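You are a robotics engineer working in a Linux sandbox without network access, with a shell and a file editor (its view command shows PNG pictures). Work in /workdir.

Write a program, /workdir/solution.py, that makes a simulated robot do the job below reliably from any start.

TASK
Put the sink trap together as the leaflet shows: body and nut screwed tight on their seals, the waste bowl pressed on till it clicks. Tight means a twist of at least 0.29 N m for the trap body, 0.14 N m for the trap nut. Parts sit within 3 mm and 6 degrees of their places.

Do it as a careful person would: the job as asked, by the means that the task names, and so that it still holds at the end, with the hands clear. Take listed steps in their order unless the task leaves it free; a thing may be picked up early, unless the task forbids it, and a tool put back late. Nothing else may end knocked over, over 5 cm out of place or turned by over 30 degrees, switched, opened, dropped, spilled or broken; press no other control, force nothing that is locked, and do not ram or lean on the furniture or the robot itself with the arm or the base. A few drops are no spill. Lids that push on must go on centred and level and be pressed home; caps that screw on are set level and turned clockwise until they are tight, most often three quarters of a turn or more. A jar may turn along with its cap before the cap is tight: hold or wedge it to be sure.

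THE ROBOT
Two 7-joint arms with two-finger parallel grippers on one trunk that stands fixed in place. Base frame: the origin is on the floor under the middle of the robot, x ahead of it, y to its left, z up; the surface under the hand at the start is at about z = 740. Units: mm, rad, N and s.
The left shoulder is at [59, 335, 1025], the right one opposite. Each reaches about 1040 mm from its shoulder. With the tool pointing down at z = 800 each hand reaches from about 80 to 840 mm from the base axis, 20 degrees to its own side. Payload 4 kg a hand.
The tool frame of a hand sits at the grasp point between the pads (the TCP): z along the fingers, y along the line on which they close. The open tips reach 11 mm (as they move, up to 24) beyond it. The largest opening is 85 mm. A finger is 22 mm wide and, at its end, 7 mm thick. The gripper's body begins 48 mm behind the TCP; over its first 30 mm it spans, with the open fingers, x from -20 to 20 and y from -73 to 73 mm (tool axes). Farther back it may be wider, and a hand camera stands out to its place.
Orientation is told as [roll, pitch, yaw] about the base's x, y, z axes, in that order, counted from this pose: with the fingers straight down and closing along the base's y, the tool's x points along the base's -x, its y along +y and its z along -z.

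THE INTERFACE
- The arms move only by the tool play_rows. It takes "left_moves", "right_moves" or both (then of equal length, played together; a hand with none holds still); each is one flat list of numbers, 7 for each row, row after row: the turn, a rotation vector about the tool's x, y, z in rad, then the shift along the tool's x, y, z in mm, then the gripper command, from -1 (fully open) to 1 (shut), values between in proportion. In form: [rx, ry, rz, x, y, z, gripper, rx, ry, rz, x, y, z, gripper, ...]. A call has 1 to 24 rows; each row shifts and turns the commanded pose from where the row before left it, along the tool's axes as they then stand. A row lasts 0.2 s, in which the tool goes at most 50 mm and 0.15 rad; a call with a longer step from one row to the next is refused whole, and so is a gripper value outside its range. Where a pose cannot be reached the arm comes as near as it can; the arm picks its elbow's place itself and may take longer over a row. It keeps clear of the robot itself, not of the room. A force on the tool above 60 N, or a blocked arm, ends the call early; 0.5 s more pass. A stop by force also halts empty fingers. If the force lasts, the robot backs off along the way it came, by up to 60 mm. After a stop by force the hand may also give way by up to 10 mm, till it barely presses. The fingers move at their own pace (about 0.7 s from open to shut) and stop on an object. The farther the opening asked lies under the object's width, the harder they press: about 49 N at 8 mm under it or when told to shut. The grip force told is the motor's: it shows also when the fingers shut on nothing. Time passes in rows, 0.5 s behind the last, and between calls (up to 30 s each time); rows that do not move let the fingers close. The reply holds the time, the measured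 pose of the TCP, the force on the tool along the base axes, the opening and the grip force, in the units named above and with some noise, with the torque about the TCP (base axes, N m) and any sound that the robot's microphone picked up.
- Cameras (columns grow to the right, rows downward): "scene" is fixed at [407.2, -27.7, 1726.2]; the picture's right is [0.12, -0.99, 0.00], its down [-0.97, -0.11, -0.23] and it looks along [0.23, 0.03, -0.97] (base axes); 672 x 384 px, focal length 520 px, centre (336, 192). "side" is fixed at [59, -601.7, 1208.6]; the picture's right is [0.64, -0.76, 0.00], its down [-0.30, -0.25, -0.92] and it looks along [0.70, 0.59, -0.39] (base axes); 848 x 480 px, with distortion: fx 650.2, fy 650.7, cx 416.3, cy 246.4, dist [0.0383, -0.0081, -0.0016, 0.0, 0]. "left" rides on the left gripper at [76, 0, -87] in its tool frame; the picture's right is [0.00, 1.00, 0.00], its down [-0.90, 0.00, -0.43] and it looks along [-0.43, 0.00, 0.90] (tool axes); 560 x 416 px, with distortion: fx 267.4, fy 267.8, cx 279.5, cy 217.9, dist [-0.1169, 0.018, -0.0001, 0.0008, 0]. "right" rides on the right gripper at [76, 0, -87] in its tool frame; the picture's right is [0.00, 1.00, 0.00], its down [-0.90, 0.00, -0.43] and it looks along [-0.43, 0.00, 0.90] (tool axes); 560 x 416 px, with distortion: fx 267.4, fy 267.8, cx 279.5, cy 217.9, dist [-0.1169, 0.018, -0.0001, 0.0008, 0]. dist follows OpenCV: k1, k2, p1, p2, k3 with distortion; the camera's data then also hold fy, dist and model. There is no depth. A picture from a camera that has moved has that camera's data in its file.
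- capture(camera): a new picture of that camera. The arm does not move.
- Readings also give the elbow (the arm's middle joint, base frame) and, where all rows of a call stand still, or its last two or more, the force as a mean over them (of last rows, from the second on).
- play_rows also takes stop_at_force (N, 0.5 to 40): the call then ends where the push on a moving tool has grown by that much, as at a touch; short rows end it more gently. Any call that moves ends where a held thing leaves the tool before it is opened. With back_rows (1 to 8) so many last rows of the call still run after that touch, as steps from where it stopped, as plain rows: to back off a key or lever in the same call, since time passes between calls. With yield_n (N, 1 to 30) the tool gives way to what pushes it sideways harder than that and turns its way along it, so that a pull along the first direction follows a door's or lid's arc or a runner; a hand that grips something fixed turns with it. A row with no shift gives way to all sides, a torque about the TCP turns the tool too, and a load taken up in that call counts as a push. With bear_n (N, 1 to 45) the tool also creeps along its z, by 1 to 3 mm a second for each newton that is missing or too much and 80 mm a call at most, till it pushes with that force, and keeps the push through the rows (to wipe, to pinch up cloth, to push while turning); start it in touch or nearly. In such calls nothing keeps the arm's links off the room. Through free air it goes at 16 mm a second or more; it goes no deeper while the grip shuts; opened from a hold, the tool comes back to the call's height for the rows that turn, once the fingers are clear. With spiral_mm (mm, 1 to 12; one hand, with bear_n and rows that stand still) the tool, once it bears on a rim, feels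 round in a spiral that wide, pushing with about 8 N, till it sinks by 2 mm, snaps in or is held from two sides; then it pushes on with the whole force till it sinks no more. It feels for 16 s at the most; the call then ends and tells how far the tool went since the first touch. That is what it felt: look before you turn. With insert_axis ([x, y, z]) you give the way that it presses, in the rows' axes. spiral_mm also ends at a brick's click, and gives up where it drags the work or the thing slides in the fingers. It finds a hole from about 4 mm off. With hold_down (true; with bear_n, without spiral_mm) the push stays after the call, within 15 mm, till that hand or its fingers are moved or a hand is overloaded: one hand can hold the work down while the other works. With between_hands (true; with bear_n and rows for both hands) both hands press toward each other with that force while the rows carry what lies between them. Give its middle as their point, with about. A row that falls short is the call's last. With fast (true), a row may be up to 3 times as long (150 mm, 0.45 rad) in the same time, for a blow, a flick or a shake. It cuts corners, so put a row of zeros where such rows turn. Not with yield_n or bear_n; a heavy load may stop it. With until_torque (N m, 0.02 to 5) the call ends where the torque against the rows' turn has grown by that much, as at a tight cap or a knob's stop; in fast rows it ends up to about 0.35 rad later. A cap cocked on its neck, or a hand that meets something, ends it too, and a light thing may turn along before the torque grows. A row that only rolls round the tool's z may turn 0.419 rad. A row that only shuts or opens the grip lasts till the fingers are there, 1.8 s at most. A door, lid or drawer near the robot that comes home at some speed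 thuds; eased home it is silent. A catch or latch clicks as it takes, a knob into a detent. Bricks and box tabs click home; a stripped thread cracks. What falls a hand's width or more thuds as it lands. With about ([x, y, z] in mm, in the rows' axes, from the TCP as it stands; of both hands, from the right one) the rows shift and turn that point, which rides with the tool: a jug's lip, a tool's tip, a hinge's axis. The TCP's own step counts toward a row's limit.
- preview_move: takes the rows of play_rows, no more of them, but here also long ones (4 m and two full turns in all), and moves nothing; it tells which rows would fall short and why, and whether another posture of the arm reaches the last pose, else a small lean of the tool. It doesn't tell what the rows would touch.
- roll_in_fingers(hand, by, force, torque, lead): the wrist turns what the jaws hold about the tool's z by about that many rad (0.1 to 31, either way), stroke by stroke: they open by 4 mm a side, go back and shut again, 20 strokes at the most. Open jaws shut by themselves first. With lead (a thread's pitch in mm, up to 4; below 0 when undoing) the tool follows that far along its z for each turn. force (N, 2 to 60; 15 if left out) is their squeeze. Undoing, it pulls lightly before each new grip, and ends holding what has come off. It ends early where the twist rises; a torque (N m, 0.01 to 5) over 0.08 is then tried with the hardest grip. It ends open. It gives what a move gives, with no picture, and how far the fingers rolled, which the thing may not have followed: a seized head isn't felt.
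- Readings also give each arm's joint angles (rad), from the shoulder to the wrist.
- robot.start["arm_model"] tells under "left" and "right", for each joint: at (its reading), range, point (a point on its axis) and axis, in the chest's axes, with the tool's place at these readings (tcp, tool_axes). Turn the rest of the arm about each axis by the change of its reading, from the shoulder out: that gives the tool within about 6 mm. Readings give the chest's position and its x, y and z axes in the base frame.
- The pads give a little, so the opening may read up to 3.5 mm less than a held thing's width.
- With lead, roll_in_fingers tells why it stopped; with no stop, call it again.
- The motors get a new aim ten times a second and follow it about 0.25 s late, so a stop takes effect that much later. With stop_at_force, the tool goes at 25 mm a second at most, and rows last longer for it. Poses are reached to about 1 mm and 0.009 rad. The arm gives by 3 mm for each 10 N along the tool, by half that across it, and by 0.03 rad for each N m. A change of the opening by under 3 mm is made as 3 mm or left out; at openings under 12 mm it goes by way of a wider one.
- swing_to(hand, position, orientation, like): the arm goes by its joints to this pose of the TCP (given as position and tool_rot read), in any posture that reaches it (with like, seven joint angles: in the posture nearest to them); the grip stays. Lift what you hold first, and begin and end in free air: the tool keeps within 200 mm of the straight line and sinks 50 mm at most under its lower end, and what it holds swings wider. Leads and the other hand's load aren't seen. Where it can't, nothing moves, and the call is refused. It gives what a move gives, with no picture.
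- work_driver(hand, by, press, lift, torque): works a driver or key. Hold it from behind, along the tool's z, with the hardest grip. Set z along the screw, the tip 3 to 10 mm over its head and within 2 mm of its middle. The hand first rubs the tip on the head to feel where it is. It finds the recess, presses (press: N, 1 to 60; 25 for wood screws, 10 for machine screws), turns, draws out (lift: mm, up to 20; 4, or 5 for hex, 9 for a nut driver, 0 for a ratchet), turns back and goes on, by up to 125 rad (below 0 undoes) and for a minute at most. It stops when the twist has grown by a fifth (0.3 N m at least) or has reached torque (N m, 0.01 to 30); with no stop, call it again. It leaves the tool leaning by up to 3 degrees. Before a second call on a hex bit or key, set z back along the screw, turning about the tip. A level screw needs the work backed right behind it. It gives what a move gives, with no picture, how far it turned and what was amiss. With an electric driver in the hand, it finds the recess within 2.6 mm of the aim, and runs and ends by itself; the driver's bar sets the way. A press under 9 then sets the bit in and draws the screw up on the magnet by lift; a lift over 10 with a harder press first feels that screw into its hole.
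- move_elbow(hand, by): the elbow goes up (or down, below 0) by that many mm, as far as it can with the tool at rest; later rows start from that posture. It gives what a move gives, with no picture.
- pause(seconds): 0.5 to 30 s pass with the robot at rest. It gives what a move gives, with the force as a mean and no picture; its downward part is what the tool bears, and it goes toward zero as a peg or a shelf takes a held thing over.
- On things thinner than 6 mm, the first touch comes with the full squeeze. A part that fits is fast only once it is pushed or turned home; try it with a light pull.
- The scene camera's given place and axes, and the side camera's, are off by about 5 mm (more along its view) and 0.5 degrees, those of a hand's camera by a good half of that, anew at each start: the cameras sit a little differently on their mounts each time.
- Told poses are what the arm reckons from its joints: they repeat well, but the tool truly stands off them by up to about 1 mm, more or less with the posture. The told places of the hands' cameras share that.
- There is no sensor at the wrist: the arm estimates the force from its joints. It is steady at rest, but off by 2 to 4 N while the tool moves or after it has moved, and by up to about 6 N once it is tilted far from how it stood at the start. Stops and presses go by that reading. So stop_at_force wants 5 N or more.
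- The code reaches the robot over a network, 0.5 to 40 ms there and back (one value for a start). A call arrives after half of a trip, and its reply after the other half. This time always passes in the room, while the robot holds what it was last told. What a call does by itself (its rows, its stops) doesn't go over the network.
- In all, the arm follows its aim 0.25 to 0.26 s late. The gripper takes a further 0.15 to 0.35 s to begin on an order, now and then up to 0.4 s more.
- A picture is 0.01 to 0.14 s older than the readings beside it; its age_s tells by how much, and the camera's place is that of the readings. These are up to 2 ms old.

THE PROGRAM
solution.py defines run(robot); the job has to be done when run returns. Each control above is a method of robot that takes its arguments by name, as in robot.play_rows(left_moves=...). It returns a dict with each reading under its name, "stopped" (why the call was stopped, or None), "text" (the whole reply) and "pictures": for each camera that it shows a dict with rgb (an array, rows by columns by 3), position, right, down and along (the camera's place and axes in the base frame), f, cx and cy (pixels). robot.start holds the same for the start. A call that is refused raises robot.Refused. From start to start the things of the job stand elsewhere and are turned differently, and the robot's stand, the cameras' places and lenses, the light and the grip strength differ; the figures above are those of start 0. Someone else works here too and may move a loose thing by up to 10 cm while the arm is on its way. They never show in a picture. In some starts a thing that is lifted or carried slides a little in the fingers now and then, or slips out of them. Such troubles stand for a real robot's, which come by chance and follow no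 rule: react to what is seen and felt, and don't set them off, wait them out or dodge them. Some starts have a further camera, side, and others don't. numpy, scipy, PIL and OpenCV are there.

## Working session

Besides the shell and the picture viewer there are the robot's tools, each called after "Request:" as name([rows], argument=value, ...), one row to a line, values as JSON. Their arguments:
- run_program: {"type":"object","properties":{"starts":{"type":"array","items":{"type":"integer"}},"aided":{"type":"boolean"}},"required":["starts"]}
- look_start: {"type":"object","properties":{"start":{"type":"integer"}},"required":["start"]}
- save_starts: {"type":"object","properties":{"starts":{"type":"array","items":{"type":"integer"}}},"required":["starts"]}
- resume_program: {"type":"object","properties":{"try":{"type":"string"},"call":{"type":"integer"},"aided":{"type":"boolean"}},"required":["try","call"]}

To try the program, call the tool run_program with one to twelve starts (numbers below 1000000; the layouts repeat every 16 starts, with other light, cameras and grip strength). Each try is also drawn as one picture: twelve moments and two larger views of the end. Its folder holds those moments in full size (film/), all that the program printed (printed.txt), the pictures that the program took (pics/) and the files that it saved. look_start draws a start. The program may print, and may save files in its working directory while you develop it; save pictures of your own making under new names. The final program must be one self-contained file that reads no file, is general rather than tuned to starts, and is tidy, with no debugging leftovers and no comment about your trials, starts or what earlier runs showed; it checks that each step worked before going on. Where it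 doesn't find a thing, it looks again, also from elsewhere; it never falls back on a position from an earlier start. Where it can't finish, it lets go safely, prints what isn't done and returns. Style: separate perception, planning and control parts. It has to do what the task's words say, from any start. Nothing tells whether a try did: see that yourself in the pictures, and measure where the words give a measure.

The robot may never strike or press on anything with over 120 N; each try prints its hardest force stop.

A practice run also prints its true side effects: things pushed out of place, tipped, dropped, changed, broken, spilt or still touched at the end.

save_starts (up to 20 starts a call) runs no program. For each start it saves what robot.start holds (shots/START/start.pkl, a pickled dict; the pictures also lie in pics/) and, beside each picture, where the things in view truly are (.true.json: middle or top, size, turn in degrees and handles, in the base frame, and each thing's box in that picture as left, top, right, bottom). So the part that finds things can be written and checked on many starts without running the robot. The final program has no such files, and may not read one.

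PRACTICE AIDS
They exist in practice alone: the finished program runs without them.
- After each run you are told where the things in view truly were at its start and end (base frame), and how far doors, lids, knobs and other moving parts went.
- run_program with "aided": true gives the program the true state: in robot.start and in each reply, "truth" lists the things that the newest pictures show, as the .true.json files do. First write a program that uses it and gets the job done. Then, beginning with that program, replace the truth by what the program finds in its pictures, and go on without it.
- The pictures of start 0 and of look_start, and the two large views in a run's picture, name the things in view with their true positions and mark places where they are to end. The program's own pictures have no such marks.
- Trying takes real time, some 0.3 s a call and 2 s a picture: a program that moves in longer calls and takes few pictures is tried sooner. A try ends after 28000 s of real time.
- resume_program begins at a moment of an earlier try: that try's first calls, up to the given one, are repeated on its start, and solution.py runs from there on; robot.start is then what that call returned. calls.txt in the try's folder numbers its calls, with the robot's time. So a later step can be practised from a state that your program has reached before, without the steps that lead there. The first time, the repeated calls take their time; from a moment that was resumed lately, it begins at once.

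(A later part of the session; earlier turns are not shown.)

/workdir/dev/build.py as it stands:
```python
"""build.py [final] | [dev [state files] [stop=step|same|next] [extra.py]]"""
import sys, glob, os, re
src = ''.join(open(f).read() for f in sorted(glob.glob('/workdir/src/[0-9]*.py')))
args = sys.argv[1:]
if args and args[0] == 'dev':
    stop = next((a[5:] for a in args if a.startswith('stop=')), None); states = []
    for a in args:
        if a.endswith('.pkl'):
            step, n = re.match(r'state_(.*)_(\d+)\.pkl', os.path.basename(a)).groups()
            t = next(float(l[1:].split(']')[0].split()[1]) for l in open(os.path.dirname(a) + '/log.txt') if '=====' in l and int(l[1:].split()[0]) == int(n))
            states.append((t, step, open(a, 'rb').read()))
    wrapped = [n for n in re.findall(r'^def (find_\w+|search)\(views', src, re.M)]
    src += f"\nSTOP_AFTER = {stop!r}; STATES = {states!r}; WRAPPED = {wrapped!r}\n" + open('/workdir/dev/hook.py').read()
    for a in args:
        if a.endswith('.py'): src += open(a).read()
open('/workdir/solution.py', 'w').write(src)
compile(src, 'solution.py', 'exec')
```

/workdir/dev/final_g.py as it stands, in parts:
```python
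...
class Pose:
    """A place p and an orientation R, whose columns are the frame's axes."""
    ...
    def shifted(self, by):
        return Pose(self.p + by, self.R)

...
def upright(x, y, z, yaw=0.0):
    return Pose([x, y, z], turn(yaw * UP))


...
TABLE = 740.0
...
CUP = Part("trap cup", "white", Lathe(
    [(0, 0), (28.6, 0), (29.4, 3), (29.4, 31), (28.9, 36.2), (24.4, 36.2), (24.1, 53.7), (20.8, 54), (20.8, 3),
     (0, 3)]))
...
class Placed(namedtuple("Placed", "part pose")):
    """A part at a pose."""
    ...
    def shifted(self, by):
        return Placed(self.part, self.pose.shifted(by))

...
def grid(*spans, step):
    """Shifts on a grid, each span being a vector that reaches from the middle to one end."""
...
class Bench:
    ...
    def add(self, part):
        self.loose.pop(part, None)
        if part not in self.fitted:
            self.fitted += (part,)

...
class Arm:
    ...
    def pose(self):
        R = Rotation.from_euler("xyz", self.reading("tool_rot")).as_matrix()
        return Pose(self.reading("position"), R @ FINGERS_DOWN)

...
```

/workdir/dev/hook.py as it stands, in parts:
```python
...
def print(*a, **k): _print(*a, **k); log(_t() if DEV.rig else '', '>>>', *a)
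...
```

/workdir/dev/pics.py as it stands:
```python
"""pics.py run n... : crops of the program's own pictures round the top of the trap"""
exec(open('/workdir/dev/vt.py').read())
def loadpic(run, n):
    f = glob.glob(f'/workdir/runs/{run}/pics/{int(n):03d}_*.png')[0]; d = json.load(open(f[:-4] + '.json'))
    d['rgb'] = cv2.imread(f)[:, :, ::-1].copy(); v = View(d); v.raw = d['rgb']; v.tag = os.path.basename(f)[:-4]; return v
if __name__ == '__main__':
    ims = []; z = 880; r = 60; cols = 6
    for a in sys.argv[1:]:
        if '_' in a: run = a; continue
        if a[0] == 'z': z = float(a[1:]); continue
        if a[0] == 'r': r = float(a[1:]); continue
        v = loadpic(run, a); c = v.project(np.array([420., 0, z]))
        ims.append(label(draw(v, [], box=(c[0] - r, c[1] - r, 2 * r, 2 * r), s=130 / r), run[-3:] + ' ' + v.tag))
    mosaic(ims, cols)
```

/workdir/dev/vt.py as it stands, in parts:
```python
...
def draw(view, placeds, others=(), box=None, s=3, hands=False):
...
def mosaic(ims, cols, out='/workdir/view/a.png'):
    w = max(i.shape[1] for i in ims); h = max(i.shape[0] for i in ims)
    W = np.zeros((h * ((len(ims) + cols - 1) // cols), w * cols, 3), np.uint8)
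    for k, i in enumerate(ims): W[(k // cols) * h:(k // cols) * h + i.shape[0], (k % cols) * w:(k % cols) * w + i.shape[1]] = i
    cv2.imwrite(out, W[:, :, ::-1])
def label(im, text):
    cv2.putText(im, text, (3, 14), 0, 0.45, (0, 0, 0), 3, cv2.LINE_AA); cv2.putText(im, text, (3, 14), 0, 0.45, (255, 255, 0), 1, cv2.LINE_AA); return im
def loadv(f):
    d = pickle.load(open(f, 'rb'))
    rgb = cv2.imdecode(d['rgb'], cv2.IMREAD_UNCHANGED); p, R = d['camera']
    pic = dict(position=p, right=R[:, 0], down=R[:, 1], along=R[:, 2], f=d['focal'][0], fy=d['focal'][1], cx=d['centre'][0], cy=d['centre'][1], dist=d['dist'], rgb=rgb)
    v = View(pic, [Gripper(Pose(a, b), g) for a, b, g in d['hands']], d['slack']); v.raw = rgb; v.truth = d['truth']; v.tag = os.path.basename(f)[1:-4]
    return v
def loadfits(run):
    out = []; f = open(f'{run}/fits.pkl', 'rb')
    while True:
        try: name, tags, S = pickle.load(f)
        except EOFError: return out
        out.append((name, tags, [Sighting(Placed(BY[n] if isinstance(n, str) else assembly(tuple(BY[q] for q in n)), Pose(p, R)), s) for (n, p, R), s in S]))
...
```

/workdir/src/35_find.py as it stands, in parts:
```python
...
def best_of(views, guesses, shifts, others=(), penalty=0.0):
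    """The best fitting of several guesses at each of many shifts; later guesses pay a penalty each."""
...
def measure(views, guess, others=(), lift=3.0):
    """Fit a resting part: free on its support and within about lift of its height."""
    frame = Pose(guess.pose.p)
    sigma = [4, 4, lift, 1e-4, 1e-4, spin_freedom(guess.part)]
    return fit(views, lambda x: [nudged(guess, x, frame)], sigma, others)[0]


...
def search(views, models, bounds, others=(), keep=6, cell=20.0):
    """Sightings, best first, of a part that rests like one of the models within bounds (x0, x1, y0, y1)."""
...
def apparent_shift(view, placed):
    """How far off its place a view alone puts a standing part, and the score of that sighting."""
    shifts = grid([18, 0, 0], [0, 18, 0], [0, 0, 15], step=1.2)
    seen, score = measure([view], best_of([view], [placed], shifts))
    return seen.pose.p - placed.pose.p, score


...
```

Request:
run_program(starts=[158,160,161,162,163,164,165,166,167,168,169,170])

```text
start 158: the program ran to its end; ended at 1111 s after 620 calls; force stops 0; side effects: none; picture: runs/099_start158/film.png
truly, at the start (base frame, mm): trap cup middle [617.0, 65.0, 767.0], turned -12.0 degrees; cup seal middle [637.0, 273.0, 754.0], turned -105.0 degrees; dip pipe middle [730.0, 235.0, 794.0], turned -105.0 degrees; pipe seal middle [661.0, 366.0, 755.0], turned -105.0 degrees; waste strainer middle [731.0, -65.0, 752.0], turned -80.0 degrees; waste stopper middle [654.0, -175.0, 760.0], turned -80.0 degrees; trap body middle [746.0, 328.0, 781.0], turned -105.0 degrees; trap nut middle [636.0, -80.0, 755.0], turned -80.0 degrees; waste bowl middle [748.0, -155.0, 765.0], turned -80.0 degrees; parts tray middle [696.0, 308.0, 746.0], turned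 -105.0 degrees; parts tray middle [692.0, -119.0, 746.0], turned -80.0 degrees
truly, at the end (base frame, mm): trap cup middle [420.0, 0.0, 767.0], turned -18.0 degrees; cup seal middle [420.0, 0.0, 779.0], turned -112.0 degrees; dip pipe middle [420.0, 0.0, 861.0], turned -106.0 degrees; pipe seal middle [420.0, 0.0, 858.0], turned -111.0 degrees; waste strainer middle [421.0, 0.0, 932.0], turned -79.0 degrees; waste stopper middle [421.0, 1.0, 942.0], turned -79.0 degrees; trap body middle [421.0, -13.0, 818.0], turned -88.0 degrees; trap nut middle [420.0, 0.0, 854.0], turned -79.0 degrees; waste bowl middle [420.0, 0.0, 916.0], turned -79.0 degrees; parts tray middle [696.0, 308.0, 746.0], turned -105.0 degrees; parts tray middle [692.0, -118.0, 746.0], turned -80.0 degrees
fit body: the trap body slipped out of the fingers
The trap body is tight: 0.61 N m.
fit pipe seal: the pipe seal slipped out of the fingers
The trap nut is tight: 0.47 N m.
The trap is put together.

start 160: the program ran to its end; ended at 901 s after 517 calls; force stops 0; side effects: none; picture: runs/099_start160/film.png
truly, at the start (base frame, mm): trap cup middle [624.0, -96.0, 767.0], turned -7.0 degrees; cup seal middle [598.0, 141.0, 754.0], turned -92.0 degrees; dip pipe middle [697.0, 123.0, 794.0], turned -92.0 degrees; pipe seal middle [602.0, 237.0, 755.0], turned -92.0 degrees; waste strainer middle [702.0, -248.0, 752.0], turned -96.0 degrees; waste stopper middle [597.0, -332.0, 760.0], turned -96.0 degrees; trap body middle [693.0, 217.0, 781.0], turned -92.0 degrees; trap nut middle [607.0, -236.0, 755.0], turned -96.0 degrees; waste bowl middle [693.0, -339.0, 765.0], turned -96.0 degrees; parts tray middle [650.0, -289.0, 746.0], turned -96.0 degrees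; parts tray middle [648.0, 187.0, 746.0], turned -92.0 degrees
truly, at the end (base frame, mm): trap cup middle [420.0, 3.0, 767.0], turned -6.0 degrees; cup seal middle [421.0, 3.0, 779.0], turned -96.0 degrees; dip pipe middle [419.0, 3.0, 861.0], turned -97.0 degrees; pipe seal middle [420.0, 3.0, 858.0], turned -97.0 degrees; waste strainer middle [420.0, 4.0, 932.0], turned -95.0 degrees; waste stopper middle [421.0, 4.0, 942.0], turned -95.0 degrees; trap body middle [419.0, -10.0, 818.0], turned -93.0 degrees; trap nut middle [420.0, 3.0, 854.0], turned -99.0 degrees; waste bowl middle [419.0, 3.0, 916.0], turned -95.0 degrees; parts tray middle [650.0, -289.0, 746.0], turned -96.0 degrees; parts tray middle [648.0, 187.0, 746.0], turned -92.0 degrees
The trap body is tight: 0.60 N m.
The trap nut is tight: 0.51 N m.
The trap is put together.

start 161: the program ran to its end; ended at 863 s after 492 calls; force stops 0; side effects: none; picture: runs/099_start161/film.png
truly, at the start (base frame, mm): trap cup middle [539.0, -64.0, 767.0], turned 4.0 degrees; cup seal middle [553.0, 78.0, 754.0], turned -86.0 degrees; dip pipe middle [654.0, 70.0, 794.0], turned -86.0 degrees; pipe seal middle [547.0, 173.0, 755.0], turned -86.0 degrees; waste strainer middle [633.0, -284.0, 752.0], turned -93.0 degrees; waste stopper middle [532.0, -372.0, 760.0], turned -93.0 degrees; trap body middle [639.0, 164.0, 781.0], turned -86.0 degrees; trap nut middle [537.0, -276.0, 755.0], turned -93.0 degrees; waste bowl middle [628.0, -376.0, 765.0], turned -93.0 degrees; parts tray middle [598.0, 129.0, 746.0], turned -86.0 degrees; parts tray middle [583.0, -327.0, 746.0], turned -93.0 degrees; leaflet middle [835.0, -124.0, 873.0], turned -86.0 degrees
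truly, at the end (base frame, mm): trap cup middle [420.0, 0.0, 767.0], turned 9.0 degrees; cup seal middle [421.0, 0.0, 779.0], turned -80.0 degrees; dip pipe middle [420.0, 0.0, 861.0], turned -91.0 degrees; pipe seal middle [420.0, 0.0, 858.0], turned -92.0 degrees; waste strainer middle [420.0, 0.0, 932.0], turned -94.0 degrees; waste stopper middle [420.0, 1.0, 942.0], turned -93.0 degrees; trap body middle [421.0, -13.0, 818.0], turned -84.0 degrees; trap nut middle [420.0, 0.0, 854.0], turned -93.0 degrees; waste bowl middle [420.0, 0.0, 916.0], turned -94.0 degrees; parts tray middle [583.0, -327.0, 746.0], turned -93.0 degrees; parts tray middle [598.0, 129.0, 746.0], turned -86.0 degrees; leaflet middle [835.0, -124.0, 873.0], turned -86.0 degrees
The trap body is tight: 0.56 N m.
The trap nut is tight: 0.38 N m.
The trap is put together.

start 162: the program ran to its end; ended at 862 s after 495 calls; force stops 1, the hardest at 70 N; side effects: none; picture: runs/099_start162/film.png
truly, at the start (base frame, mm): trap cup middle [598.0, -34.0, 767.0], turned -38.0 degrees; cup seal middle [579.0, 167.0, 754.0], turned -105.0 degrees; dip pipe middle [671.0, 127.0, 794.0], turned -105.0 degrees; pipe seal middle [604.0, 259.0, 755.0], turned -105.0 degrees; waste strainer middle [685.0, -195.0, 752.0], turned -83.0 degrees; waste stopper middle [602.0, -301.0, 760.0], turned -83.0 degrees; trap body middle [689.0, 220.0, 781.0], turned -105.0 degrees; trap nut middle [590.0, -206.0, 755.0], turned -83.0 degrees; waste bowl middle [697.0, -287.0, 765.0], turned -83.0 degrees; parts tray middle [638.0, 200.0, 746.0], turned -105.0 degrees; parts tray middle [644.0, -247.0, 746.0], turned -83.0 degrees
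truly, at the end (base frame, mm): trap cup middle [418.0, -2.0, 767.0], turned -9.0 degrees; cup seal middle [418.0, -2.0, 779.0], turned -77.0 degrees; dip pipe middle [418.0, -2.0, 861.0], turned -103.0 degrees; pipe seal middle [418.0, -2.0, 858.0], turned -103.0 degrees; waste strainer middle [418.0, -2.0, 932.0], turned -83.0 degrees; waste stopper middle [419.0, 0.0, 942.0], turned -83.0 degrees; trap body middle [420.0, -15.0, 818.0], turned -80.0 degrees; trap nut middle [418.0, -2.0, 854.0], turned -81.0 degrees; waste bowl middle [418.0, -2.0, 916.0], turned -79.0 degrees; parts tray middle [638.0, 200.0, 746.0], turned -106.0 degrees; parts tray middle [644.0, -247.0, 746.0], turned -83.0 degrees
The trap body is tight: 0.53 N m.
The trap nut is tight: 0.55 N m.
The trap is put together.

start 163: the program ran to its end; ended at 825 s after 476 calls; force stops 0; side effects: none; picture: runs/099_start163/film.png
truly, at the start (base frame, mm): trap cup middle [625.0, 40.0, 767.0], turned 70.0 degrees; cup seal middle [587.0, 227.0, 754.0], turned -90.0 degrees; dip pipe middle [687.0, 213.0, 794.0], turned -90.0 degrees; pipe seal middle [587.0, 323.0, 755.0], turned -90.0 degrees; waste strainer middle [683.0, -129.0, 752.0], turned -90.0 degrees; waste stopper middle [587.0, -223.0, 760.0], turned -90.0 degrees; trap body middle [679.0, 307.0, 781.0], turned -90.0 degrees; trap nut middle [587.0, -127.0, 755.0], turned -90.0 degrees; waste bowl middle [683.0, -221.0, 765.0], turned -90.0 degrees; parts tray middle [635.0, -175.0, 746.0], turned -90.0 degrees; parts tray middle [635.0, 275.0, 746.0], turned -90.0 degrees; leaflet middle [889.0, -25.0, 873.0], turned -78.0 degrees
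truly, at the end (base frame, mm): trap cup middle [420.0, -2.0, 767.0], turned 72.0 degrees; cup seal middle [420.0, -2.0, 779.0], turned -86.0 degrees; dip pipe middle [420.0, -1.0, 861.0], turned -92.0 degrees; pipe seal middle [421.0, -2.0, 858.0], turned -91.0 degrees; waste strainer middle [421.0, -1.0, 932.0], turned -90.0 degrees; waste stopper middle [421.0, 0.0, 942.0], turned -90.0 degrees; trap body middle [420.0, -15.0, 818.0], turned -91.0 degrees; trap nut middle [420.0, -2.0, 854.0], turned -105.0 degrees; waste bowl middle [420.0, -1.0, 916.0], turned -85.0 degrees; parts tray middle [635.0, 276.0, 746.0], turned -90.0 degrees; parts tray middle [635.0, -175.0, 746.0], turned -90.0 degrees
The trap body is tight: 0.60 N m.
The trap nut is tight: 0.39 N m.
The trap is put together.

start 164: the program ran to its end; ended at 884 s after 515 calls; force stops 0; side effects: none; picture: runs/099_start164/film.png
truly, at the start (base frame, mm): trap cup middle [622.0, 25.0, 767.0], turned -168.0 degrees; cup seal middle [619.0, 204.0, 754.0], turned -77.0 degrees; dip pipe middle [720.0, 213.0, 794.0], turned -77.0 degrees; pipe seal middle [597.0, 297.0, 755.0], turned -77.0 degrees; waste strainer middle [686.0, -174.0, 752.0], turned -91.0 degrees; waste stopper middle [589.0, -267.0, 760.0], turned -91.0 degrees; trap body middle [691.0, 303.0, 781.0], turned -77.0 degrees; trap nut middle [590.0, -171.0, 755.0], turned -91.0 degrees; waste bowl middle [685.0, -266.0, 765.0], turned -91.0 degrees; parts tray middle [655.0, 261.0, 746.0], turned -77.0 degrees; parts tray middle [638.0, -219.0, 746.0], turned -91.0 degrees
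truly, at the end (base frame, mm): trap cup middle [421.0, 1.0, 767.0], turned -179.0 degrees; cup seal middle [423.0, 1.0, 779.0], turned -87.0 degrees; dip pipe middle [422.0, 2.0, 861.0], turned -77.0 degrees; pipe seal middle [422.0, 1.0, 858.0], turned -77.0 degrees; waste strainer middle [422.0, 2.0, 932.0], turned -91.0 degrees; waste stopper middle [423.0, 3.0, 942.0], turned -91.0 degrees; trap body middle [422.0, -12.0, 818.0], turned -89.0 degrees; trap nut middle [421.0, 1.0, 854.0], turned -108.0 degrees; waste bowl middle [422.0, 2.0, 916.0], turned -90.0 degrees; parts tray middle [638.0, -219.0, 746.0], turned -91.0 degrees; parts tray middle [655.0, 261.0, 746.0], turned -77.0 degrees
The trap body is tight: 0.53 N m.
The trap nut is tight: 0.43 N m.
The trap is put together.

start 165: the program ran to its end; ended at 962 s after 557 calls; force stops 0; side effects: none; picture: runs/099_start165/film.png
truly, at the start (base frame, mm): trap cup middle [596.0, -35.0, 767.0], turned -6.0 degrees; cup seal middle [600.0, 167.0, 754.0], turned -86.0 degrees; dip pipe middle [700.0, 161.0, 794.0], turned -86.0 degrees; pipe seal middle [592.0, 263.0, 755.0], turned -86.0 degrees; waste strainer middle [687.0, -202.0, 752.0], turned -90.0 degrees; waste stopper middle [590.0, -295.0, 760.0], turned -90.0 degrees; trap body middle [685.0, 254.0, 781.0], turned -86.0 degrees; trap nut middle [591.0, -199.0, 755.0], turned -90.0 degrees; waste bowl middle [686.0, -294.0, 765.0], turned -90.0 degrees; parts tray middle [638.0, -248.0, 746.0], turned -90.0 degrees; parts tray middle [644.0, 219.0, 746.0], turned -86.0 degrees; leaflet middle [891.0, 137.0, 873.0], turned -83.0 degrees
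truly, at the end (base frame, mm): trap cup middle [420.0, 3.0, 767.0], turned -17.0 degrees; cup seal middle [420.0, 4.0, 779.0], turned -94.0 degrees; dip pipe middle [420.0, 3.0, 861.0], turned -96.0 degrees; pipe seal middle [420.0, 2.0, 858.0], turned -94.0 degrees; waste strainer middle [420.0, 3.0, 932.0], turned -91.0 degrees; waste stopper middle [421.0, 4.0, 944.0], turned -90.0 degrees; trap body middle [419.0, -11.0, 818.0], turned -96.0 degrees; trap nut middle [420.0, 3.0, 854.0], turned -107.0 degrees; waste bowl middle [420.0, 3.0, 916.0], turned -94.0 degrees; parts tray middle [638.0, -248.0, 746.0], turned -90.0 degrees; parts tray middle [644.0, 220.0, 746.0], turned -86.0 degrees
The trap body is tight: 0.59 N m.
fit nut: the trap nut is not in its place
fit nut: the trap nut is not in its place
The trap nut is tight: 0.40 N m.
The trap is put together.

start 166: the program ran to its end; ended at 880 s after 519 calls; force stops 0; side effects: none; picture: runs/099_start166/film.png
truly, at the start (base frame, mm): trap cup middle [566.0, -140.0, 767.0], turned -15.0 degrees; cup seal middle [618.0, 75.0, 754.0], turned -78.0 degrees; dip pipe middle [719.0, 83.0, 794.0], turned -78.0 degrees; pipe seal middle [597.0, 169.0, 755.0], turned -78.0 degrees; waste strainer middle [687.0, -304.0, 752.0], turned -81.0 degrees; waste stopper middle [607.0, -412.0, 760.0], turned -81.0 degrees; trap body middle [690.0, 173.0, 781.0], turned -78.0 degrees; trap nut middle [592.0, -317.0, 755.0], turned -81.0 degrees; waste bowl middle [701.0, -395.0, 765.0], turned -81.0 degrees; parts tray middle [654.0, 132.0, 746.0], turned -78.0 degrees; parts tray middle [647.0, -357.0, 746.0], turned -81.0 degrees
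truly, at the end (base frame, mm): trap cup middle [418.0, -1.0, 767.0], turned -25.0 degrees; cup seal middle [418.0, -2.0, 779.0], turned -89.0 degrees; dip pipe middle [417.0, 0.0, 861.0], turned -80.0 degrees; pipe seal middle [418.0, -1.0, 858.0], turned -80.0 degrees; waste strainer middle [418.0, -1.0, 932.0], turned -81.0 degrees; waste stopper middle [418.0, 0.0, 942.0], turned -82.0 degrees; trap body middle [418.0, -14.0, 818.0], turned -90.0 degrees; trap nut middle [418.0, -1.0, 854.0], turned -82.0 degrees; waste bowl middle [417.0, 0.0, 916.0], turned -79.0 degrees; parts tray middle [647.0, -357.0, 746.0], turned -81.0 degrees; parts tray middle [655.0, 132.0, 746.0], turned -78.0 degrees
The trap body is tight: 0.57 N m.
The trap nut is tight: 0.40 N m.
The trap is put together.

start 167: the program ran to its end; ended at 917 s after 529 calls; force stops 0; side effects: none; picture: runs/099_start167/film.png
truly, at the start (base frame, mm): trap cup middle [543.0, 25.0, 767.0], turned -78.0 degrees; cup seal middle [597.0, 174.0, 754.0], turned -105.0 degrees; dip pipe middle [691.0, 135.0, 794.0], turned -105.0 degrees; pipe seal middle [622.0, 266.0, 755.0], turned -105.0 degrees; waste strainer middle [683.0, -179.0, 752.0], turned -90.0 degrees; waste stopper middle [587.0, -273.0, 760.0], turned -90.0 degrees; trap body middle [707.0, 228.0, 781.0], turned -105.0 degrees; trap nut middle [587.0, -177.0, 755.0], turned -90.0 degrees; waste bowl middle [683.0, -271.0, 765.0], turned -90.0 degrees; parts tray middle [656.0, 208.0, 746.0], turned -105.0 degrees; parts tray middle [635.0, -225.0, 746.0], turned -90.0 degrees
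truly, at the end (base frame, mm): trap cup middle [421.0, -1.0, 767.0], turned -61.0 degrees; cup seal middle [421.0, 0.0, 779.0], turned -61.0 degrees; dip pipe middle [421.0, -1.0, 861.0], turned -108.0 degrees; pipe seal middle [421.0, -1.0, 858.0], turned -108.0 degrees; waste strainer middle [422.0, 0.0, 932.0], turned -86.0 degrees; waste stopper middle [422.0, 1.0, 942.0], turned -90.0 degrees; trap body middle [422.0, -14.0, 818.0], turned -89.0 degrees; trap nut middle [421.0, -1.0, 854.0], turned -88.0 degrees; waste bowl middle [421.0, -1.0, 916.0], turned -90.0 degrees; parts tray middle [635.0, -225.0, 746.0], turned -90.0 degrees; parts tray middle [657.0, 208.0, 746.0], turned -105.0 degrees
fit cup seal: the cup seal slipped out of the fingers
The trap body is tight: 0.66 N m.
The trap nut is tight: 0.44 N m.
The trap is put together.

start 168: the program ran to its end; ended at 905 s after 525 calls; force stops 0; side effects: none; picture: runs/099_start168/film.png
truly, at the start (base frame, mm): trap cup middle [632.0, -28.0, 767.0], turned -149.0 degrees; cup seal middle [571.0, 191.0, 754.0], turned -109.0 degrees; dip pipe middle [661.0, 145.0, 794.0], turned -109.0 degrees; pipe seal middle [602.0, 282.0, 755.0], turned -109.0 degrees; waste strainer middle [678.0, -195.0, 752.0], turned -85.0 degrees; waste stopper middle [590.0, -297.0, 760.0], turned -85.0 degrees; trap body middle [684.0, 237.0, 781.0], turned -109.0 degrees; trap nut middle [583.0, -201.0, 755.0], turned -85.0 degrees; waste bowl middle [686.0, -287.0, 765.0], turned -85.0 degrees; parts tray middle [634.0, -245.0, 746.0], turned -85.0 degrees; parts tray middle [632.0, 221.0, 746.0], turned -109.0 degrees
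truly, at the end (base frame, mm): trap cup middle [420.0, -3.0, 767.0], turned -129.0 degrees; cup seal middle [420.0, -3.0, 779.0], turned -87.0 degrees; dip pipe middle [420.0, -3.0, 861.0], turned -103.0 degrees; pipe seal middle [421.0, -3.0, 858.0], turned -103.0 degrees; waste strainer middle [420.0, -3.0, 932.0], turned -85.0 degrees; waste stopper middle [421.0, -2.0, 942.0], turned -85.0 degrees; trap body middle [421.0, -16.0, 818.0], turned -88.0 degrees; trap nut middle [420.0, -3.0, 854.0], turned -85.0 degrees; waste bowl middle [420.0, -3.0, 916.0], turned -85.0 degrees; parts tray middle [632.0, 221.0, 746.0], turned -109.0 degrees; parts tray middle [634.0, -245.0, 746.0], turned -86.0 degrees
fit body: the trap body is no longer where it was
The trap body is tight: 0.52 N m.
The trap nut is tight: 0.35 N m.
The trap is put together.

start 169: the program ran to its end; ended at 892 s after 508 calls; force stops 0; side effects: none; picture: runs/099_start169/film.png
truly, at the start (base frame, mm): trap cup middle [587.0, 72.0, 767.0], turned 73.0 degrees; cup seal middle [547.0, 267.0, 754.0], turned -77.0 degrees; dip pipe middle [648.0, 276.0, 794.0], turned -77.0 degrees; pipe seal middle [526.0, 361.0, 755.0], turned -77.0 degrees; waste strainer middle [636.0, -116.0, 752.0], turned -97.0 degrees; waste stopper middle [529.0, -197.0, 760.0], turned -97.0 degrees; trap body middle [619.0, 366.0, 781.0], turned -77.0 degrees; trap nut middle [541.0, -102.0, 755.0], turned -97.0 degrees; waste bowl middle [625.0, -207.0, 765.0], turned -97.0 degrees; parts tray middle [583.0, 325.0, 746.0], turned -77.0 degrees; parts tray middle [583.0, -156.0, 746.0], turned -97.0 degrees; leaflet middle [848.0, 158.0, 873.0], turned -83.0 degrees
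truly, at the end (base frame, mm): trap cup middle [419.0, 3.0, 767.0], turned 66.0 degrees; cup seal middle [420.0, 4.0, 779.0], turned -87.0 degrees; dip pipe middle [420.0, 4.0, 861.0], turned -78.0 degrees; pipe seal middle [420.0, 3.0, 858.0], turned -79.0 degrees; waste strainer middle [420.0, 4.0, 932.0], turned -97.0 degrees; waste stopper middle [420.0, 4.0, 942.0], turned -97.0 degrees; trap body middle [420.0, -10.0, 818.0], turned -87.0 degrees; trap nut middle [419.0, 3.0, 854.0], turned -99.0 degrees; waste bowl middle [420.0, 4.0, 916.0], turned -99.0 degrees; parts tray middle [583.0, 325.0, 746.0], turned -77.0 degrees; parts tray middle [583.0, -155.0, 746.0], turned -97.0 degrees; leaflet middle [848.0, 158.0, 873.0], turned -83.0 degrees
The trap body is tight: 0.67 N m.
The trap nut is tight: 0.44 N m.
The trap is put together.

start 170: the program ran to its end; ended at 896 s after 560 calls; force stops 0; side effects: none; picture: runs/099_start170/film.png
truly, at the start (base frame, mm): trap cup middle [583.0, 48.0, 767.0], turned 84.0 degrees; cup seal middle [600.0, 189.0, 754.0], turned -98.0 degrees; dip pipe middle [697.0, 161.0, 794.0], turned -98.0 degrees; pipe seal middle [614.0, 284.0, 755.0], turned -98.0 degrees; waste strainer middle [682.0, -200.0, 752.0], turned -84.0 degrees; waste stopper middle [597.0, -304.0, 760.0], turned -84.0 degrees; trap body middle [703.0, 255.0, 781.0], turned -98.0 degrees; trap nut middle [587.0, -208.0, 755.0], turned -84.0 degrees; waste bowl middle [693.0, -291.0, 765.0], turned -84.0 degrees; parts tray middle [655.0, 229.0, 746.0], turned -98.0 degrees; parts tray middle [640.0, -251.0, 746.0], turned -84.0 degrees
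truly, at the end (base frame, mm): trap cup middle [421.0, 4.0, 767.0], turned 88.0 degrees; cup seal middle [421.0, 4.0, 779.0], turned -94.0 degrees; dip pipe middle [421.0, 4.0, 861.0], turned -104.0 degrees; pipe seal middle [421.0, 4.0, 858.0], turned -104.0 degrees; waste strainer middle [422.0, 4.0, 932.0], turned -84.0 degrees; waste stopper middle [423.0, 5.0, 942.0], turned -84.0 degrees; trap body middle [420.0, -9.0, 818.0], turned -95.0 degrees; trap nut middle [421.0, 4.0, 854.0], turned -90.0 degrees; waste bowl middle [421.0, 4.0, 916.0], turned -81.0 degrees; parts tray middle [640.0, -250.0, 746.0], turned -84.0 degrees; parts tray middle [655.0, 229.0, 746.0], turned -98.0 degrees
The trap body is tight: 0.68 N m.
The trap nut is tight: 0.49 N m.
fit bowl: the waste bowl is not in its place
fit bowl: the waste bowl is not in its place
fit bowl: the waste bowl is not in its place
fit bowl: the waste bowl is not in its place
fit bowl: the waste bowl is not in its place
The trap is put together.
```

```bash
cd /workdir; cat runs/099_start170/printed.txt | head -20; tail -110 runs/099_start170/calls.txt | awk '{printf "%s:%s:%s ", $1, $2, substr($4,1,4)}'; echo; ls runs/099_start170/pics | grep png | tail -50 | tr '\n' ' '; echo; grep -n -i "stop\|force" runs/099_start162/calls.txt | head; ls runs/099_start162
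```

```text
The trap body is tight: 0.68 N m.
The trap nut is tight: 0.49 N m.
fit bowl: the waste bowl is not in its place
fit bowl: the waste bowl is not in its place
fit bowl: the waste bowl is not in its place
fit bowl: the waste bowl is not in its place
fit bowl: the waste bowl is not in its place
The trap is put together.
451:769.3:play 452:770.2:play 453:771.0:play 454:771.0:capt 455:771.0:capt 456:772.3:capt 457:772.3:capt 458:774.0:play 459:774.9:play 460:775.6:play 461:775.6:capt 462:775.6:capt 463:777.0:capt 464:777.0:capt 465:778.6:play 466:779.5:play 467:780.2:play 468:780.2:capt 469:780.2:capt 470:781.5:capt 471:781.5:capt 472:783.4:play 473:787.3:play 474:787.3:capt 475:787.6:prev 476:788.5:play 477:789.2:play 478:793.5:play 479:793.5:capt 480:794.3:play 481:795.0:play 482:796.5:play 483:797.2:play 484:799.1:play 485:800.6:play 486:803.8:play 487:806.9:play 488:806.9:capt 489:806.9:capt 490:809.5:play 491:810.3:play 492:811.0:play 493:811.7:play 494:812.4:play 495:812.4:capt 496:812.4:capt 497:814.6:play 498:815.3:play 499:816.0:play 500:816.0:capt 501:816.0:capt 502:818.5:play 503:819.2:play 504:819.2:capt 505:819.2:capt 506:821.5:play 507:821.5:capt 508:821.6:capt 509:826.0:play 510:828.1:play 511:829.6:play 512:830.9:play 513:831.8:play 514:831.8:capt 515:831.9:capt 516:837.0:play 517:837.0:capt 518:837.6:prev 519:839.1:play 520:839.9:play 521:843.8:play 522:843.8:capt 523:844.6:play 524:846.1:play 525:846.8:play 526:848.1:play 527:849.6:play 528:853.0:play 529:856.2:play 530:856.3:capt 531:856.3:capt 532:859.2:play 533:859.2:capt 534:859.3:capt 535:862.1:play 536:862.8:play 537:863.5:play 538:864.2:play 539:864.2:capt 540:864.2:capt 541:867.0:play 542:867.0:capt 543:867.0:capt 544:871.0:play 545:873.1:play 546:874.7:play 547:876.0:play 548:877.1:play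 549:877.1:capt 550:877.1:capt 551:879.6:play 552:880.3:play 553:882.2:play 554:884.7:play 555:886.2:play 556:887.2:play 557:888.9:play 558:892.0:swin 559:895.0:play 560:895.9:swin 
468_right.png 469_left.png 480_right.png 481_left.png 485_right.png 486_left.png 487_right.png 489_left.png 493_right.png 494_left.png 495_right.png 496_left.png 500_right.png 501_left.png 502_right.png 503_left.png 507_right.png 508_left.png 509_right.png 510_left.png 514_right.png 515_left.png 516_right.png 517_left.png 520_right.png 525_right.png 535_right.png 536_left.png 542_right.png 543_left.png 547_right.png 548_left.png 551_right.png 552_left.png 554_right.png 555_left.png 561_right.png 562_left.png 564_right.png 569_right.png 578_right.png 579_left.png 581_right.png 582_left.png 587_right.png 588_left.png 590_right.png 591_left.png 597_right.png 598_left.png 
calls.txt
film
film.png
pics
printed.txt
solution.py
```

```bash
cd /workdir; python3 dev/pics.py 099_start170 z900 r90 485 486 487 489 493 494 495 496 514 515 516 517; cp view/a.png dev/out.png; python3 dev/build.py dev dev/x_log.py
```

```text
(no output)
```

View /workdir/dev/out.png

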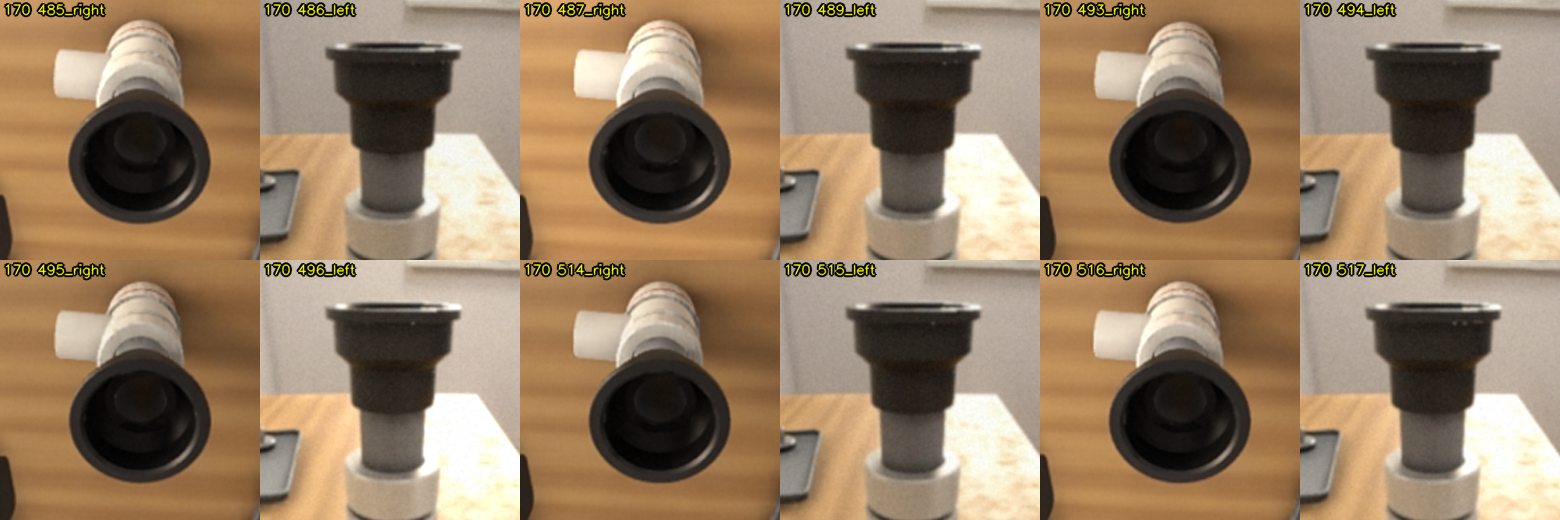

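Request:
run_program(starts=[170,165,162], aided=true)

```text
start 170: the program ran to its end; ended at 876 s after 516 calls; force stops 0; side effects: none; picture: runs/100_start170/film.png
truly, at the start (base frame, mm): trap cup middle [583.0, 48.0, 767.0], turned 84.0 degrees; cup seal middle [600.0, 189.0, 754.0], turned -98.0 degrees; dip pipe middle [697.0, 161.0, 794.0], turned -98.0 degrees; pipe seal middle [614.0, 284.0, 755.0], turned -98.0 degrees; waste strainer middle [682.0, -200.0, 752.0], turned -84.0 degrees; waste stopper middle [597.0, -304.0, 760.0], turned -84.0 degrees; trap body middle [703.0, 255.0, 781.0], turned -98.0 degrees; trap nut middle [587.0, -208.0, 755.0], turned -84.0 degrees; waste bowl middle [693.0, -291.0, 765.0], turned -84.0 degrees; parts tray middle [655.0, 229.0, 746.0], turned -98.0 degrees; parts tray middle [640.0, -251.0, 746.0], turned -84.0 degrees
truly, at the end (base frame, mm): trap cup middle [418.0, -3.0, 767.0], turned 96.0 degrees; cup seal middle [419.0, -4.0, 779.0], turned -87.0 degrees; dip pipe middle [418.0, -3.0, 861.0], turned -100.0 degrees; pipe seal middle [418.0, -4.0, 858.0], turned -99.0 degrees; waste strainer middle [418.0, -3.0, 932.0], turned -84.0 degrees; waste stopper middle [418.0, -2.0, 942.0], turned -84.0 degrees; trap body middle [418.0, -17.0, 818.0], turned -89.0 degrees; trap nut middle [418.0, -3.0, 854.0], turned -83.0 degrees; waste bowl middle [418.0, -3.0, 916.0], turned -84.0 degrees; parts tray middle [640.0, -250.0, 746.0], turned -84.0 degrees; parts tray middle [655.0, 229.0, 746.0], turned -98.0 degrees
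The trap body is tight: 0.66 N m.
The trap nut is tight: 0.34 N m.
The trap is put together.

start 165: the program ran to its end; ended at 916 s after 542 calls; force stops 0; side effects: none; picture: runs/100_start165/film.png
truly, at the start (base frame, mm): trap cup middle [596.0, -35.0, 767.0], turned -6.0 degrees; cup seal middle [600.0, 167.0, 754.0], turned -86.0 degrees; dip pipe middle [700.0, 161.0, 794.0], turned -86.0 degrees; pipe seal middle [592.0, 263.0, 755.0], turned -86.0 degrees; waste strainer middle [687.0, -202.0, 752.0], turned -90.0 degrees; waste stopper middle [590.0, -295.0, 760.0], turned -90.0 degrees; trap body middle [685.0, 254.0, 781.0], turned -86.0 degrees; trap nut middle [591.0, -199.0, 755.0], turned -90.0 degrees; waste bowl middle [686.0, -294.0, 765.0], turned -90.0 degrees; parts tray middle [638.0, -248.0, 746.0], turned -90.0 degrees; parts tray middle [644.0, 219.0, 746.0], turned -86.0 degrees; leaflet middle [891.0, 137.0, 873.0], turned -83.0 degrees
truly, at the end (base frame, mm): trap cup middle [420.0, 1.0, 767.0], turned -10.0 degrees; cup seal middle [420.0, 2.0, 779.0], turned -88.0 degrees; dip pipe middle [420.0, 2.0, 861.0], turned -86.0 degrees; pipe seal middle [420.0, 1.0, 858.0], turned -90.0 degrees; waste strainer middle [421.0, 2.0, 932.0], turned -90.0 degrees; waste stopper middle [421.0, 3.0, 942.0], turned -90.0 degrees; trap body middle [420.0, -12.0, 818.0], turned -90.0 degrees; trap nut middle [420.0, 1.0, 854.0], turned -101.0 degrees; waste bowl middle [420.0, 2.0, 916.0], turned -90.0 degrees; parts tray middle [638.0, -248.0, 746.0], turned -90.0 degrees; parts tray middle [644.0, 219.0, 746.0], turned -86.0 degrees
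The trap body is tight: 0.56 N m.
The trap nut is tight: 0.34 N m.
The trap is put together.

start 162: the program ran to its end; ended at 941 s after 548 calls; force stops 0; side effects: none; picture: runs/100_start162/film.png
truly, at the start (base frame, mm): trap cup middle [598.0, -34.0, 767.0], turned -38.0 degrees; cup seal middle [579.0, 167.0, 754.0], turned -105.0 degrees; dip pipe middle [671.0, 127.0, 794.0], turned -105.0 degrees; pipe seal middle [604.0, 259.0, 755.0], turned -105.0 degrees; waste strainer middle [685.0, -195.0, 752.0], turned -83.0 degrees; waste stopper middle [602.0, -301.0, 760.0], turned -83.0 degrees; trap body middle [689.0, 220.0, 781.0], turned -105.0 degrees; trap nut middle [590.0, -206.0, 755.0], turned -83.0 degrees; waste bowl middle [697.0, -287.0, 765.0], turned -83.0 degrees; parts tray middle [638.0, 200.0, 746.0], turned -105.0 degrees; parts tray middle [644.0, -247.0, 746.0], turned -83.0 degrees
truly, at the end (base frame, mm): trap cup middle [419.0, 1.0, 767.0], turned -27.0 degrees; cup seal middle [420.0, 0.0, 779.0], turned -95.0 degrees; dip pipe middle [419.0, 1.0, 861.0], turned -117.0 degrees; pipe seal middle [419.0, 1.0, 858.0], turned -118.0 degrees; waste strainer middle [419.0, 2.0, 932.0], turned -82.0 degrees; waste stopper middle [419.0, 2.0, 942.0], turned 14.0 degrees; trap body middle [417.0, -12.0, 818.0], turned -98.0 degrees; trap nut middle [419.0, 1.0, 854.0], turned -87.0 degrees; waste bowl middle [419.0, 1.0, 916.0], turned -82.0 degrees; parts tray middle [639.0, 200.0, 746.0], turned -106.0 degrees; parts tray middle [644.0, -247.0, 746.0], turned -83.0 degrees
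The trap body is tight: 0.62 N m.
The trap nut is tight: 0.56 N m.
fit stopper: the waste stopper slipped out of the fingers
The trap is put together.
```

```bash
cd /workdir; cp dev/final_g.py solution.py
```

```text
(no output)
```

```bash
cd /workdir; cmp solution.py dev/final_g.py && echo "solution = final_g"; for r in 100_start170 100_start165 100_start162 097_start8 097_start5 097_start13; do echo == $r; grep -E "apparent" runs/$r/log.txt | tail -2 | cut -c1-80; grep -E "@  rider" runs/$r/log.txt | grep -E "pipe |nut|bowl|strainer|stopper" | sed -E 's/@  rider //; s/\[[^]]*\] tilt/tilt/; s/ to -?[0-9]+//' | grep -v "seal" | tr '\n' ';'; echo; done
```

```text
solution = final_g
== 100_start170
[ 58  123.3]   apparent 058l [1.1, -3.98, -4.18] 0.5
[ 66  141.8]   apparent 066r [-1.39, -0.38, -0.49] 0.79
dip pipe tilt 0.3 above 0.6 true [419.0, 0.0, 861.0] 0;trap nut tilt 0.6 above 9.2 true [418.0, -1.0, 862.0] 0;trap nut tilt 0.6 above 1.1 true [417.0, -2.0, 854.0] 0;waste bowl tilt 0.4 above 2.4 true [417.0, -1.0, 917.0] 0;waste bowl tilt 0.5 above 1.0 true [417.0, -3.0, 916.0] 0;waste strainer tilt 0.3 above 0.6 true [419.0, -3.0, 932.0] 0;waste stopper tilt 0.7 above 3.5 true [418.0, -2.0, 942.0] 0;
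== 100_start165
[ 59  129.6]   apparent 059l [-0.68, -1.64, -3.39] 0.61
[ 67  148.7]   apparent 067r [0.19, -2.47, -1.57] 0.78
dip pipe tilt 0.2 above 1.1 true [421.0, 0.0, 861.0] 0;trap nut tilt 0.4 above 8.1 true [419.0, 1.0, 862.0] 0;trap nut tilt 0.3 above 0.7 true [419.0, 1.0, 854.0] 0;waste bowl tilt 0.3 above 2.3 true [420.0, 2.0, 917.0] 0;waste bowl tilt 0.4 above 0.9 true [420.0, 1.0, 916.0] 0;waste strainer tilt 0.4 above 0.5 true [421.0, 1.0, 932.0] 0;waste stopper tilt 0.5 above 4.3 true [421.0, 2.0, 943.0] 1;
== 100_start162
[ 58  129.4]   apparent 058l [0.62, -1.9, -1.49] 0.67
[ 66  148.6]   apparent 066r [0.38, 0.16, -0.08] 0.79
dip pipe tilt 0.4 above 0.8 true [421.0, 0.0, 861.0] 0;trap nut tilt 0.5 above 7.8 true [419.0, -1.0, 862.0] 0;trap nut tilt 0.5 above 0.1 true [418.0, 2.0, 854.0] 0;waste bowl tilt 0.2 above 1.6 true [419.0, 2.0, 917.0] 0;waste bowl tilt 0.3 above 0.4 true [419.0, 1.0, 916.0] 0;waste strainer tilt 0.3 above -0.4 true [419.0, 1.0, 932.0] 0;waste stopper tilt 0.5 above 2.9 true [419.0, 2.0, 942.0] 0;
== 097_start8
[ 58  123.6]   apparent 058l [-0.98, -0.1, -1.3] 0.64
[ 66  142.3]   apparent 066r [-1.23, 0.08, -4.65] 0.79
dip pipe tilt 0.3 above 0.5 true [420.0, -1.0, 861.0] 0;trap nut tilt 0.5 above 7.8 true [421.0, -3.0, 862.0] 0;trap nut tilt 0.1 above -0.8 true [420.0, -1.0, 854.0] 0;waste bowl tilt 0.2 above 1.7 true [420.0, -1.0, 917.0] 0;waste bowl tilt 0.4 above 0.4 true [420.0, -2.0, 916.0] 0;waste strainer tilt 0.6 above -0.7 true [420.0, -2.0, 932.0] 0;waste stopper tilt 0.3 above 2.2 true [420.0, -1.0, 944.0] 1;
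== 097_start5
[ 58  121.5]   apparent 058l [-1.36, -0.49, -1.53] 0.7
[ 66  140.2]   apparent 066r [0.11, -1.24, -0.51] 0.77
dip pipe tilt 0.0 above 0.7 true [422.0, -1.0, 861.0] 0;trap nut tilt 0.7 above 7.7 true [420.0, -2.0, 862.0] 0;trap nut tilt 0.5 above -0.2 true [421.0, -2.0, 854.0] 0;waste bowl tilt 0.2 above 1.9 true [421.0, -2.0, 918.0] 0;waste bowl tilt 0.1 above 0.7 true [420.0, -3.0, 916.0] 0;waste strainer tilt 0.5 above 0.2 true [421.0, -2.0, 932.0] 0;waste stopper tilt 0.5 above 5.7 true [422.0, -2.0, 942.0] 0;
== 097_start13
[ 58  118.1]   apparent 058l [-1.07, -0.66, -2.35] 0.61
[ 66  136.6]   apparent 066r [0.77, -0.77, -0.97] 0.75
dip pipe tilt 0.2 above 1.0 true [419.0, -1.0, 861.0] 0;trap nut tilt 0.6 above 7.9 true [420.0, 0.0, 862.0] 0;trap nut tilt 0.4 above 0.2 true [422.0, 0.0, 854.0] 0;waste bowl tilt 0.4 above 2.1 true [423.0, 0.0, 917.0] 0;waste bowl tilt 0.2 above 0.4 true [422.0, 0.0, 916.0] 0;waste strainer tilt 0.4 above 0.1 true [422.0, 0.0, 932.0] 0;waste stopper tilt 0.3 above 5.5 true [423.0, 1.0, 942.0] 0;
```

```bash
cd /workdir; cat > dev/h9.py <<'EOF'
exec(open('/workdir/dev/vt.py').read())
import re
ims = []
for r in ('100_start170', '100_start165', '100_start162', '097_start8', '097_start5', '097_start13'):
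    run = '/workdir/runs/' + r; F = loadfits(run)
    L = [l for l in open(run + '/log.txt') if 'apparent' in l][-2:]
    for l in L:
        tag = l.split('apparent')[1].split()[0]; d = np.array(eval(re.search(r'(\[[^\]]*\]) [\d.]+$', l.strip()).group(1)))
        v = loadv(f'{run}/v{tag}.pkl'); tc = v.truth['trap cup']; cup = Placed(CUP, upright(*tc['centre'][:2], TABLE))
        d0, sc = apparent_shift(v, cup)
        res = []
        seen = set()
        for n, t, S in F:
            k = len(S[0].placed.part.pieces)
            if n == 'find_trap_and_load' and t[1][-1] == tag[-1] and k not in seen and k > 3:
                seen.add(k); w = loadv(f'{run}/v{t[1]}.pkl'); tc = w.truth['trap cup']
                trap = Placed(S[0].placed.part, Pose([*tc['centre'][:2], TABLE], S[0].placed.pose.R))
                rough = best_of([w], [trap], grid([8, 0, 0], [0, 8, 0], [0, 0, 8], step=1.0), [S[1].placed]); w.slack = 0.01
                s = measure([w], rough, [S[1].placed], lift=4.0); res.append(s.placed.pose.p - trap.pose.p + d)
        print(r, tag, 'used', d.round(1), 'vs truth', d0.round(1), round(sc, 2), '| later, uncorrected:', *[x.round(1) for x in res])
        ims.append(label(draw(v, [cup.shifted(d0)], s=260), r[4:] + ' ' + tag))
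mosaic(ims[0::2] + ims[1::2], 6, '/workdir/dev/out.png')
EOF
python3 dev/h9.py
```

```text
100_start170 058l used [ 1.1 -4.  -4.2] vs truth [ 0.7 -4.3 -5. ] 0.48 | later, uncorrected: [1.4 1.5 0.4] [ 1.   2.  -0.4] [-0.1 -1.2 -2.5] [ 0.1 -0.6 -1.9]
100_start170 066r used [-1.4 -0.4 -0.5] vs truth [-1.  -0.6 -0.5] 0.79 | later, uncorrected: [-0.3 -1.  -0.6] [-0.7 -0.8 -0.6]
100_start165 059l used [-0.7 -1.6 -3.4] vs truth [-0.5 -2.9 -3.3] 0.58 | later, uncorrected: [-0.5  1.8  0.4] [-0.1  1.1 -0.6] [-0.3  1.9 -0.1] [-0.1  0.6 -1.5]
100_start165 067r used [ 0.2 -2.5 -1.6] vs truth [ 0.4 -2.5 -1.5] 0.78 | later, uncorrected: [ 0.6 -2.  -0.7] [ 1.1 -2.3 -1.1]
100_start162 058l used [ 0.6 -1.9 -1.5] vs truth [-0.2 -1.  -1.2] 0.67 | later, uncorrected: [0.5 0.3 0.2] [ 0.6 -0.4 -0.7] [-0.1  0.5 -0.4] [ 0.1  0.6 -0.5]
100_start162 066r used [ 0.4  0.2 -0.1] vs truth [ 0.3  0.6 -0.1] 0.79 | later, uncorrected: [ 0.8 -0.8  0.4] [ 0.4 -0.3  0.5]
097_start8 058l used [-1.  -0.1 -1.3] vs truth [-0.4 -1.2 -1.4] 0.64 | later, uncorrected: [-0.6  1.2 -0.2] [-0.8  0.5 -0.6] [-0.6  0.4 -0.7] [-0.3  0.7 -0.5]
097_start8 066r used [-1.2  0.1 -4.6] vs truth [-1.4 -0.3 -4.7] 0.79 | later, uncorrected: [-1.6 -0.3 -4.1] [-1.2 -0.  -4.4]
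097_start5 058l used [-1.4 -0.5 -1.5] vs truth [-0.1 -1.6 -1.6] 0.69 | later, uncorrected: [-0.2  0.4  0.1] [ 0.1 -0.5 -0.3] [-0.3  1.   0.2] [-0.2 -1.4 -1. ]
097_start5 066r used [ 0.1 -1.2 -0.5] vs truth [-0.1 -1.4 -0.5] 0.77 | later, uncorrected: [-0.3 -1.6 -0.4] [ 0.1 -2.  -0.4]
097_start13 058l used [-1.1 -0.7 -2.4] vs truth [-1.  -0.4 -1.8] 0.62 | later, uncorrected: [0.  1.9 0.4] [-1.   1.2 -0.1] [-0.6  1.5 -0.3] [-0.6  1.2 -0.2]
097_start13 066r used [ 0.8 -0.8 -1. ] vs truth [ 0.  -0.4 -1. ] 0.75 | later, uncorrected: [ 0.8 -0.8 -0.5] [ 0.7 -1.  -0.7]
```

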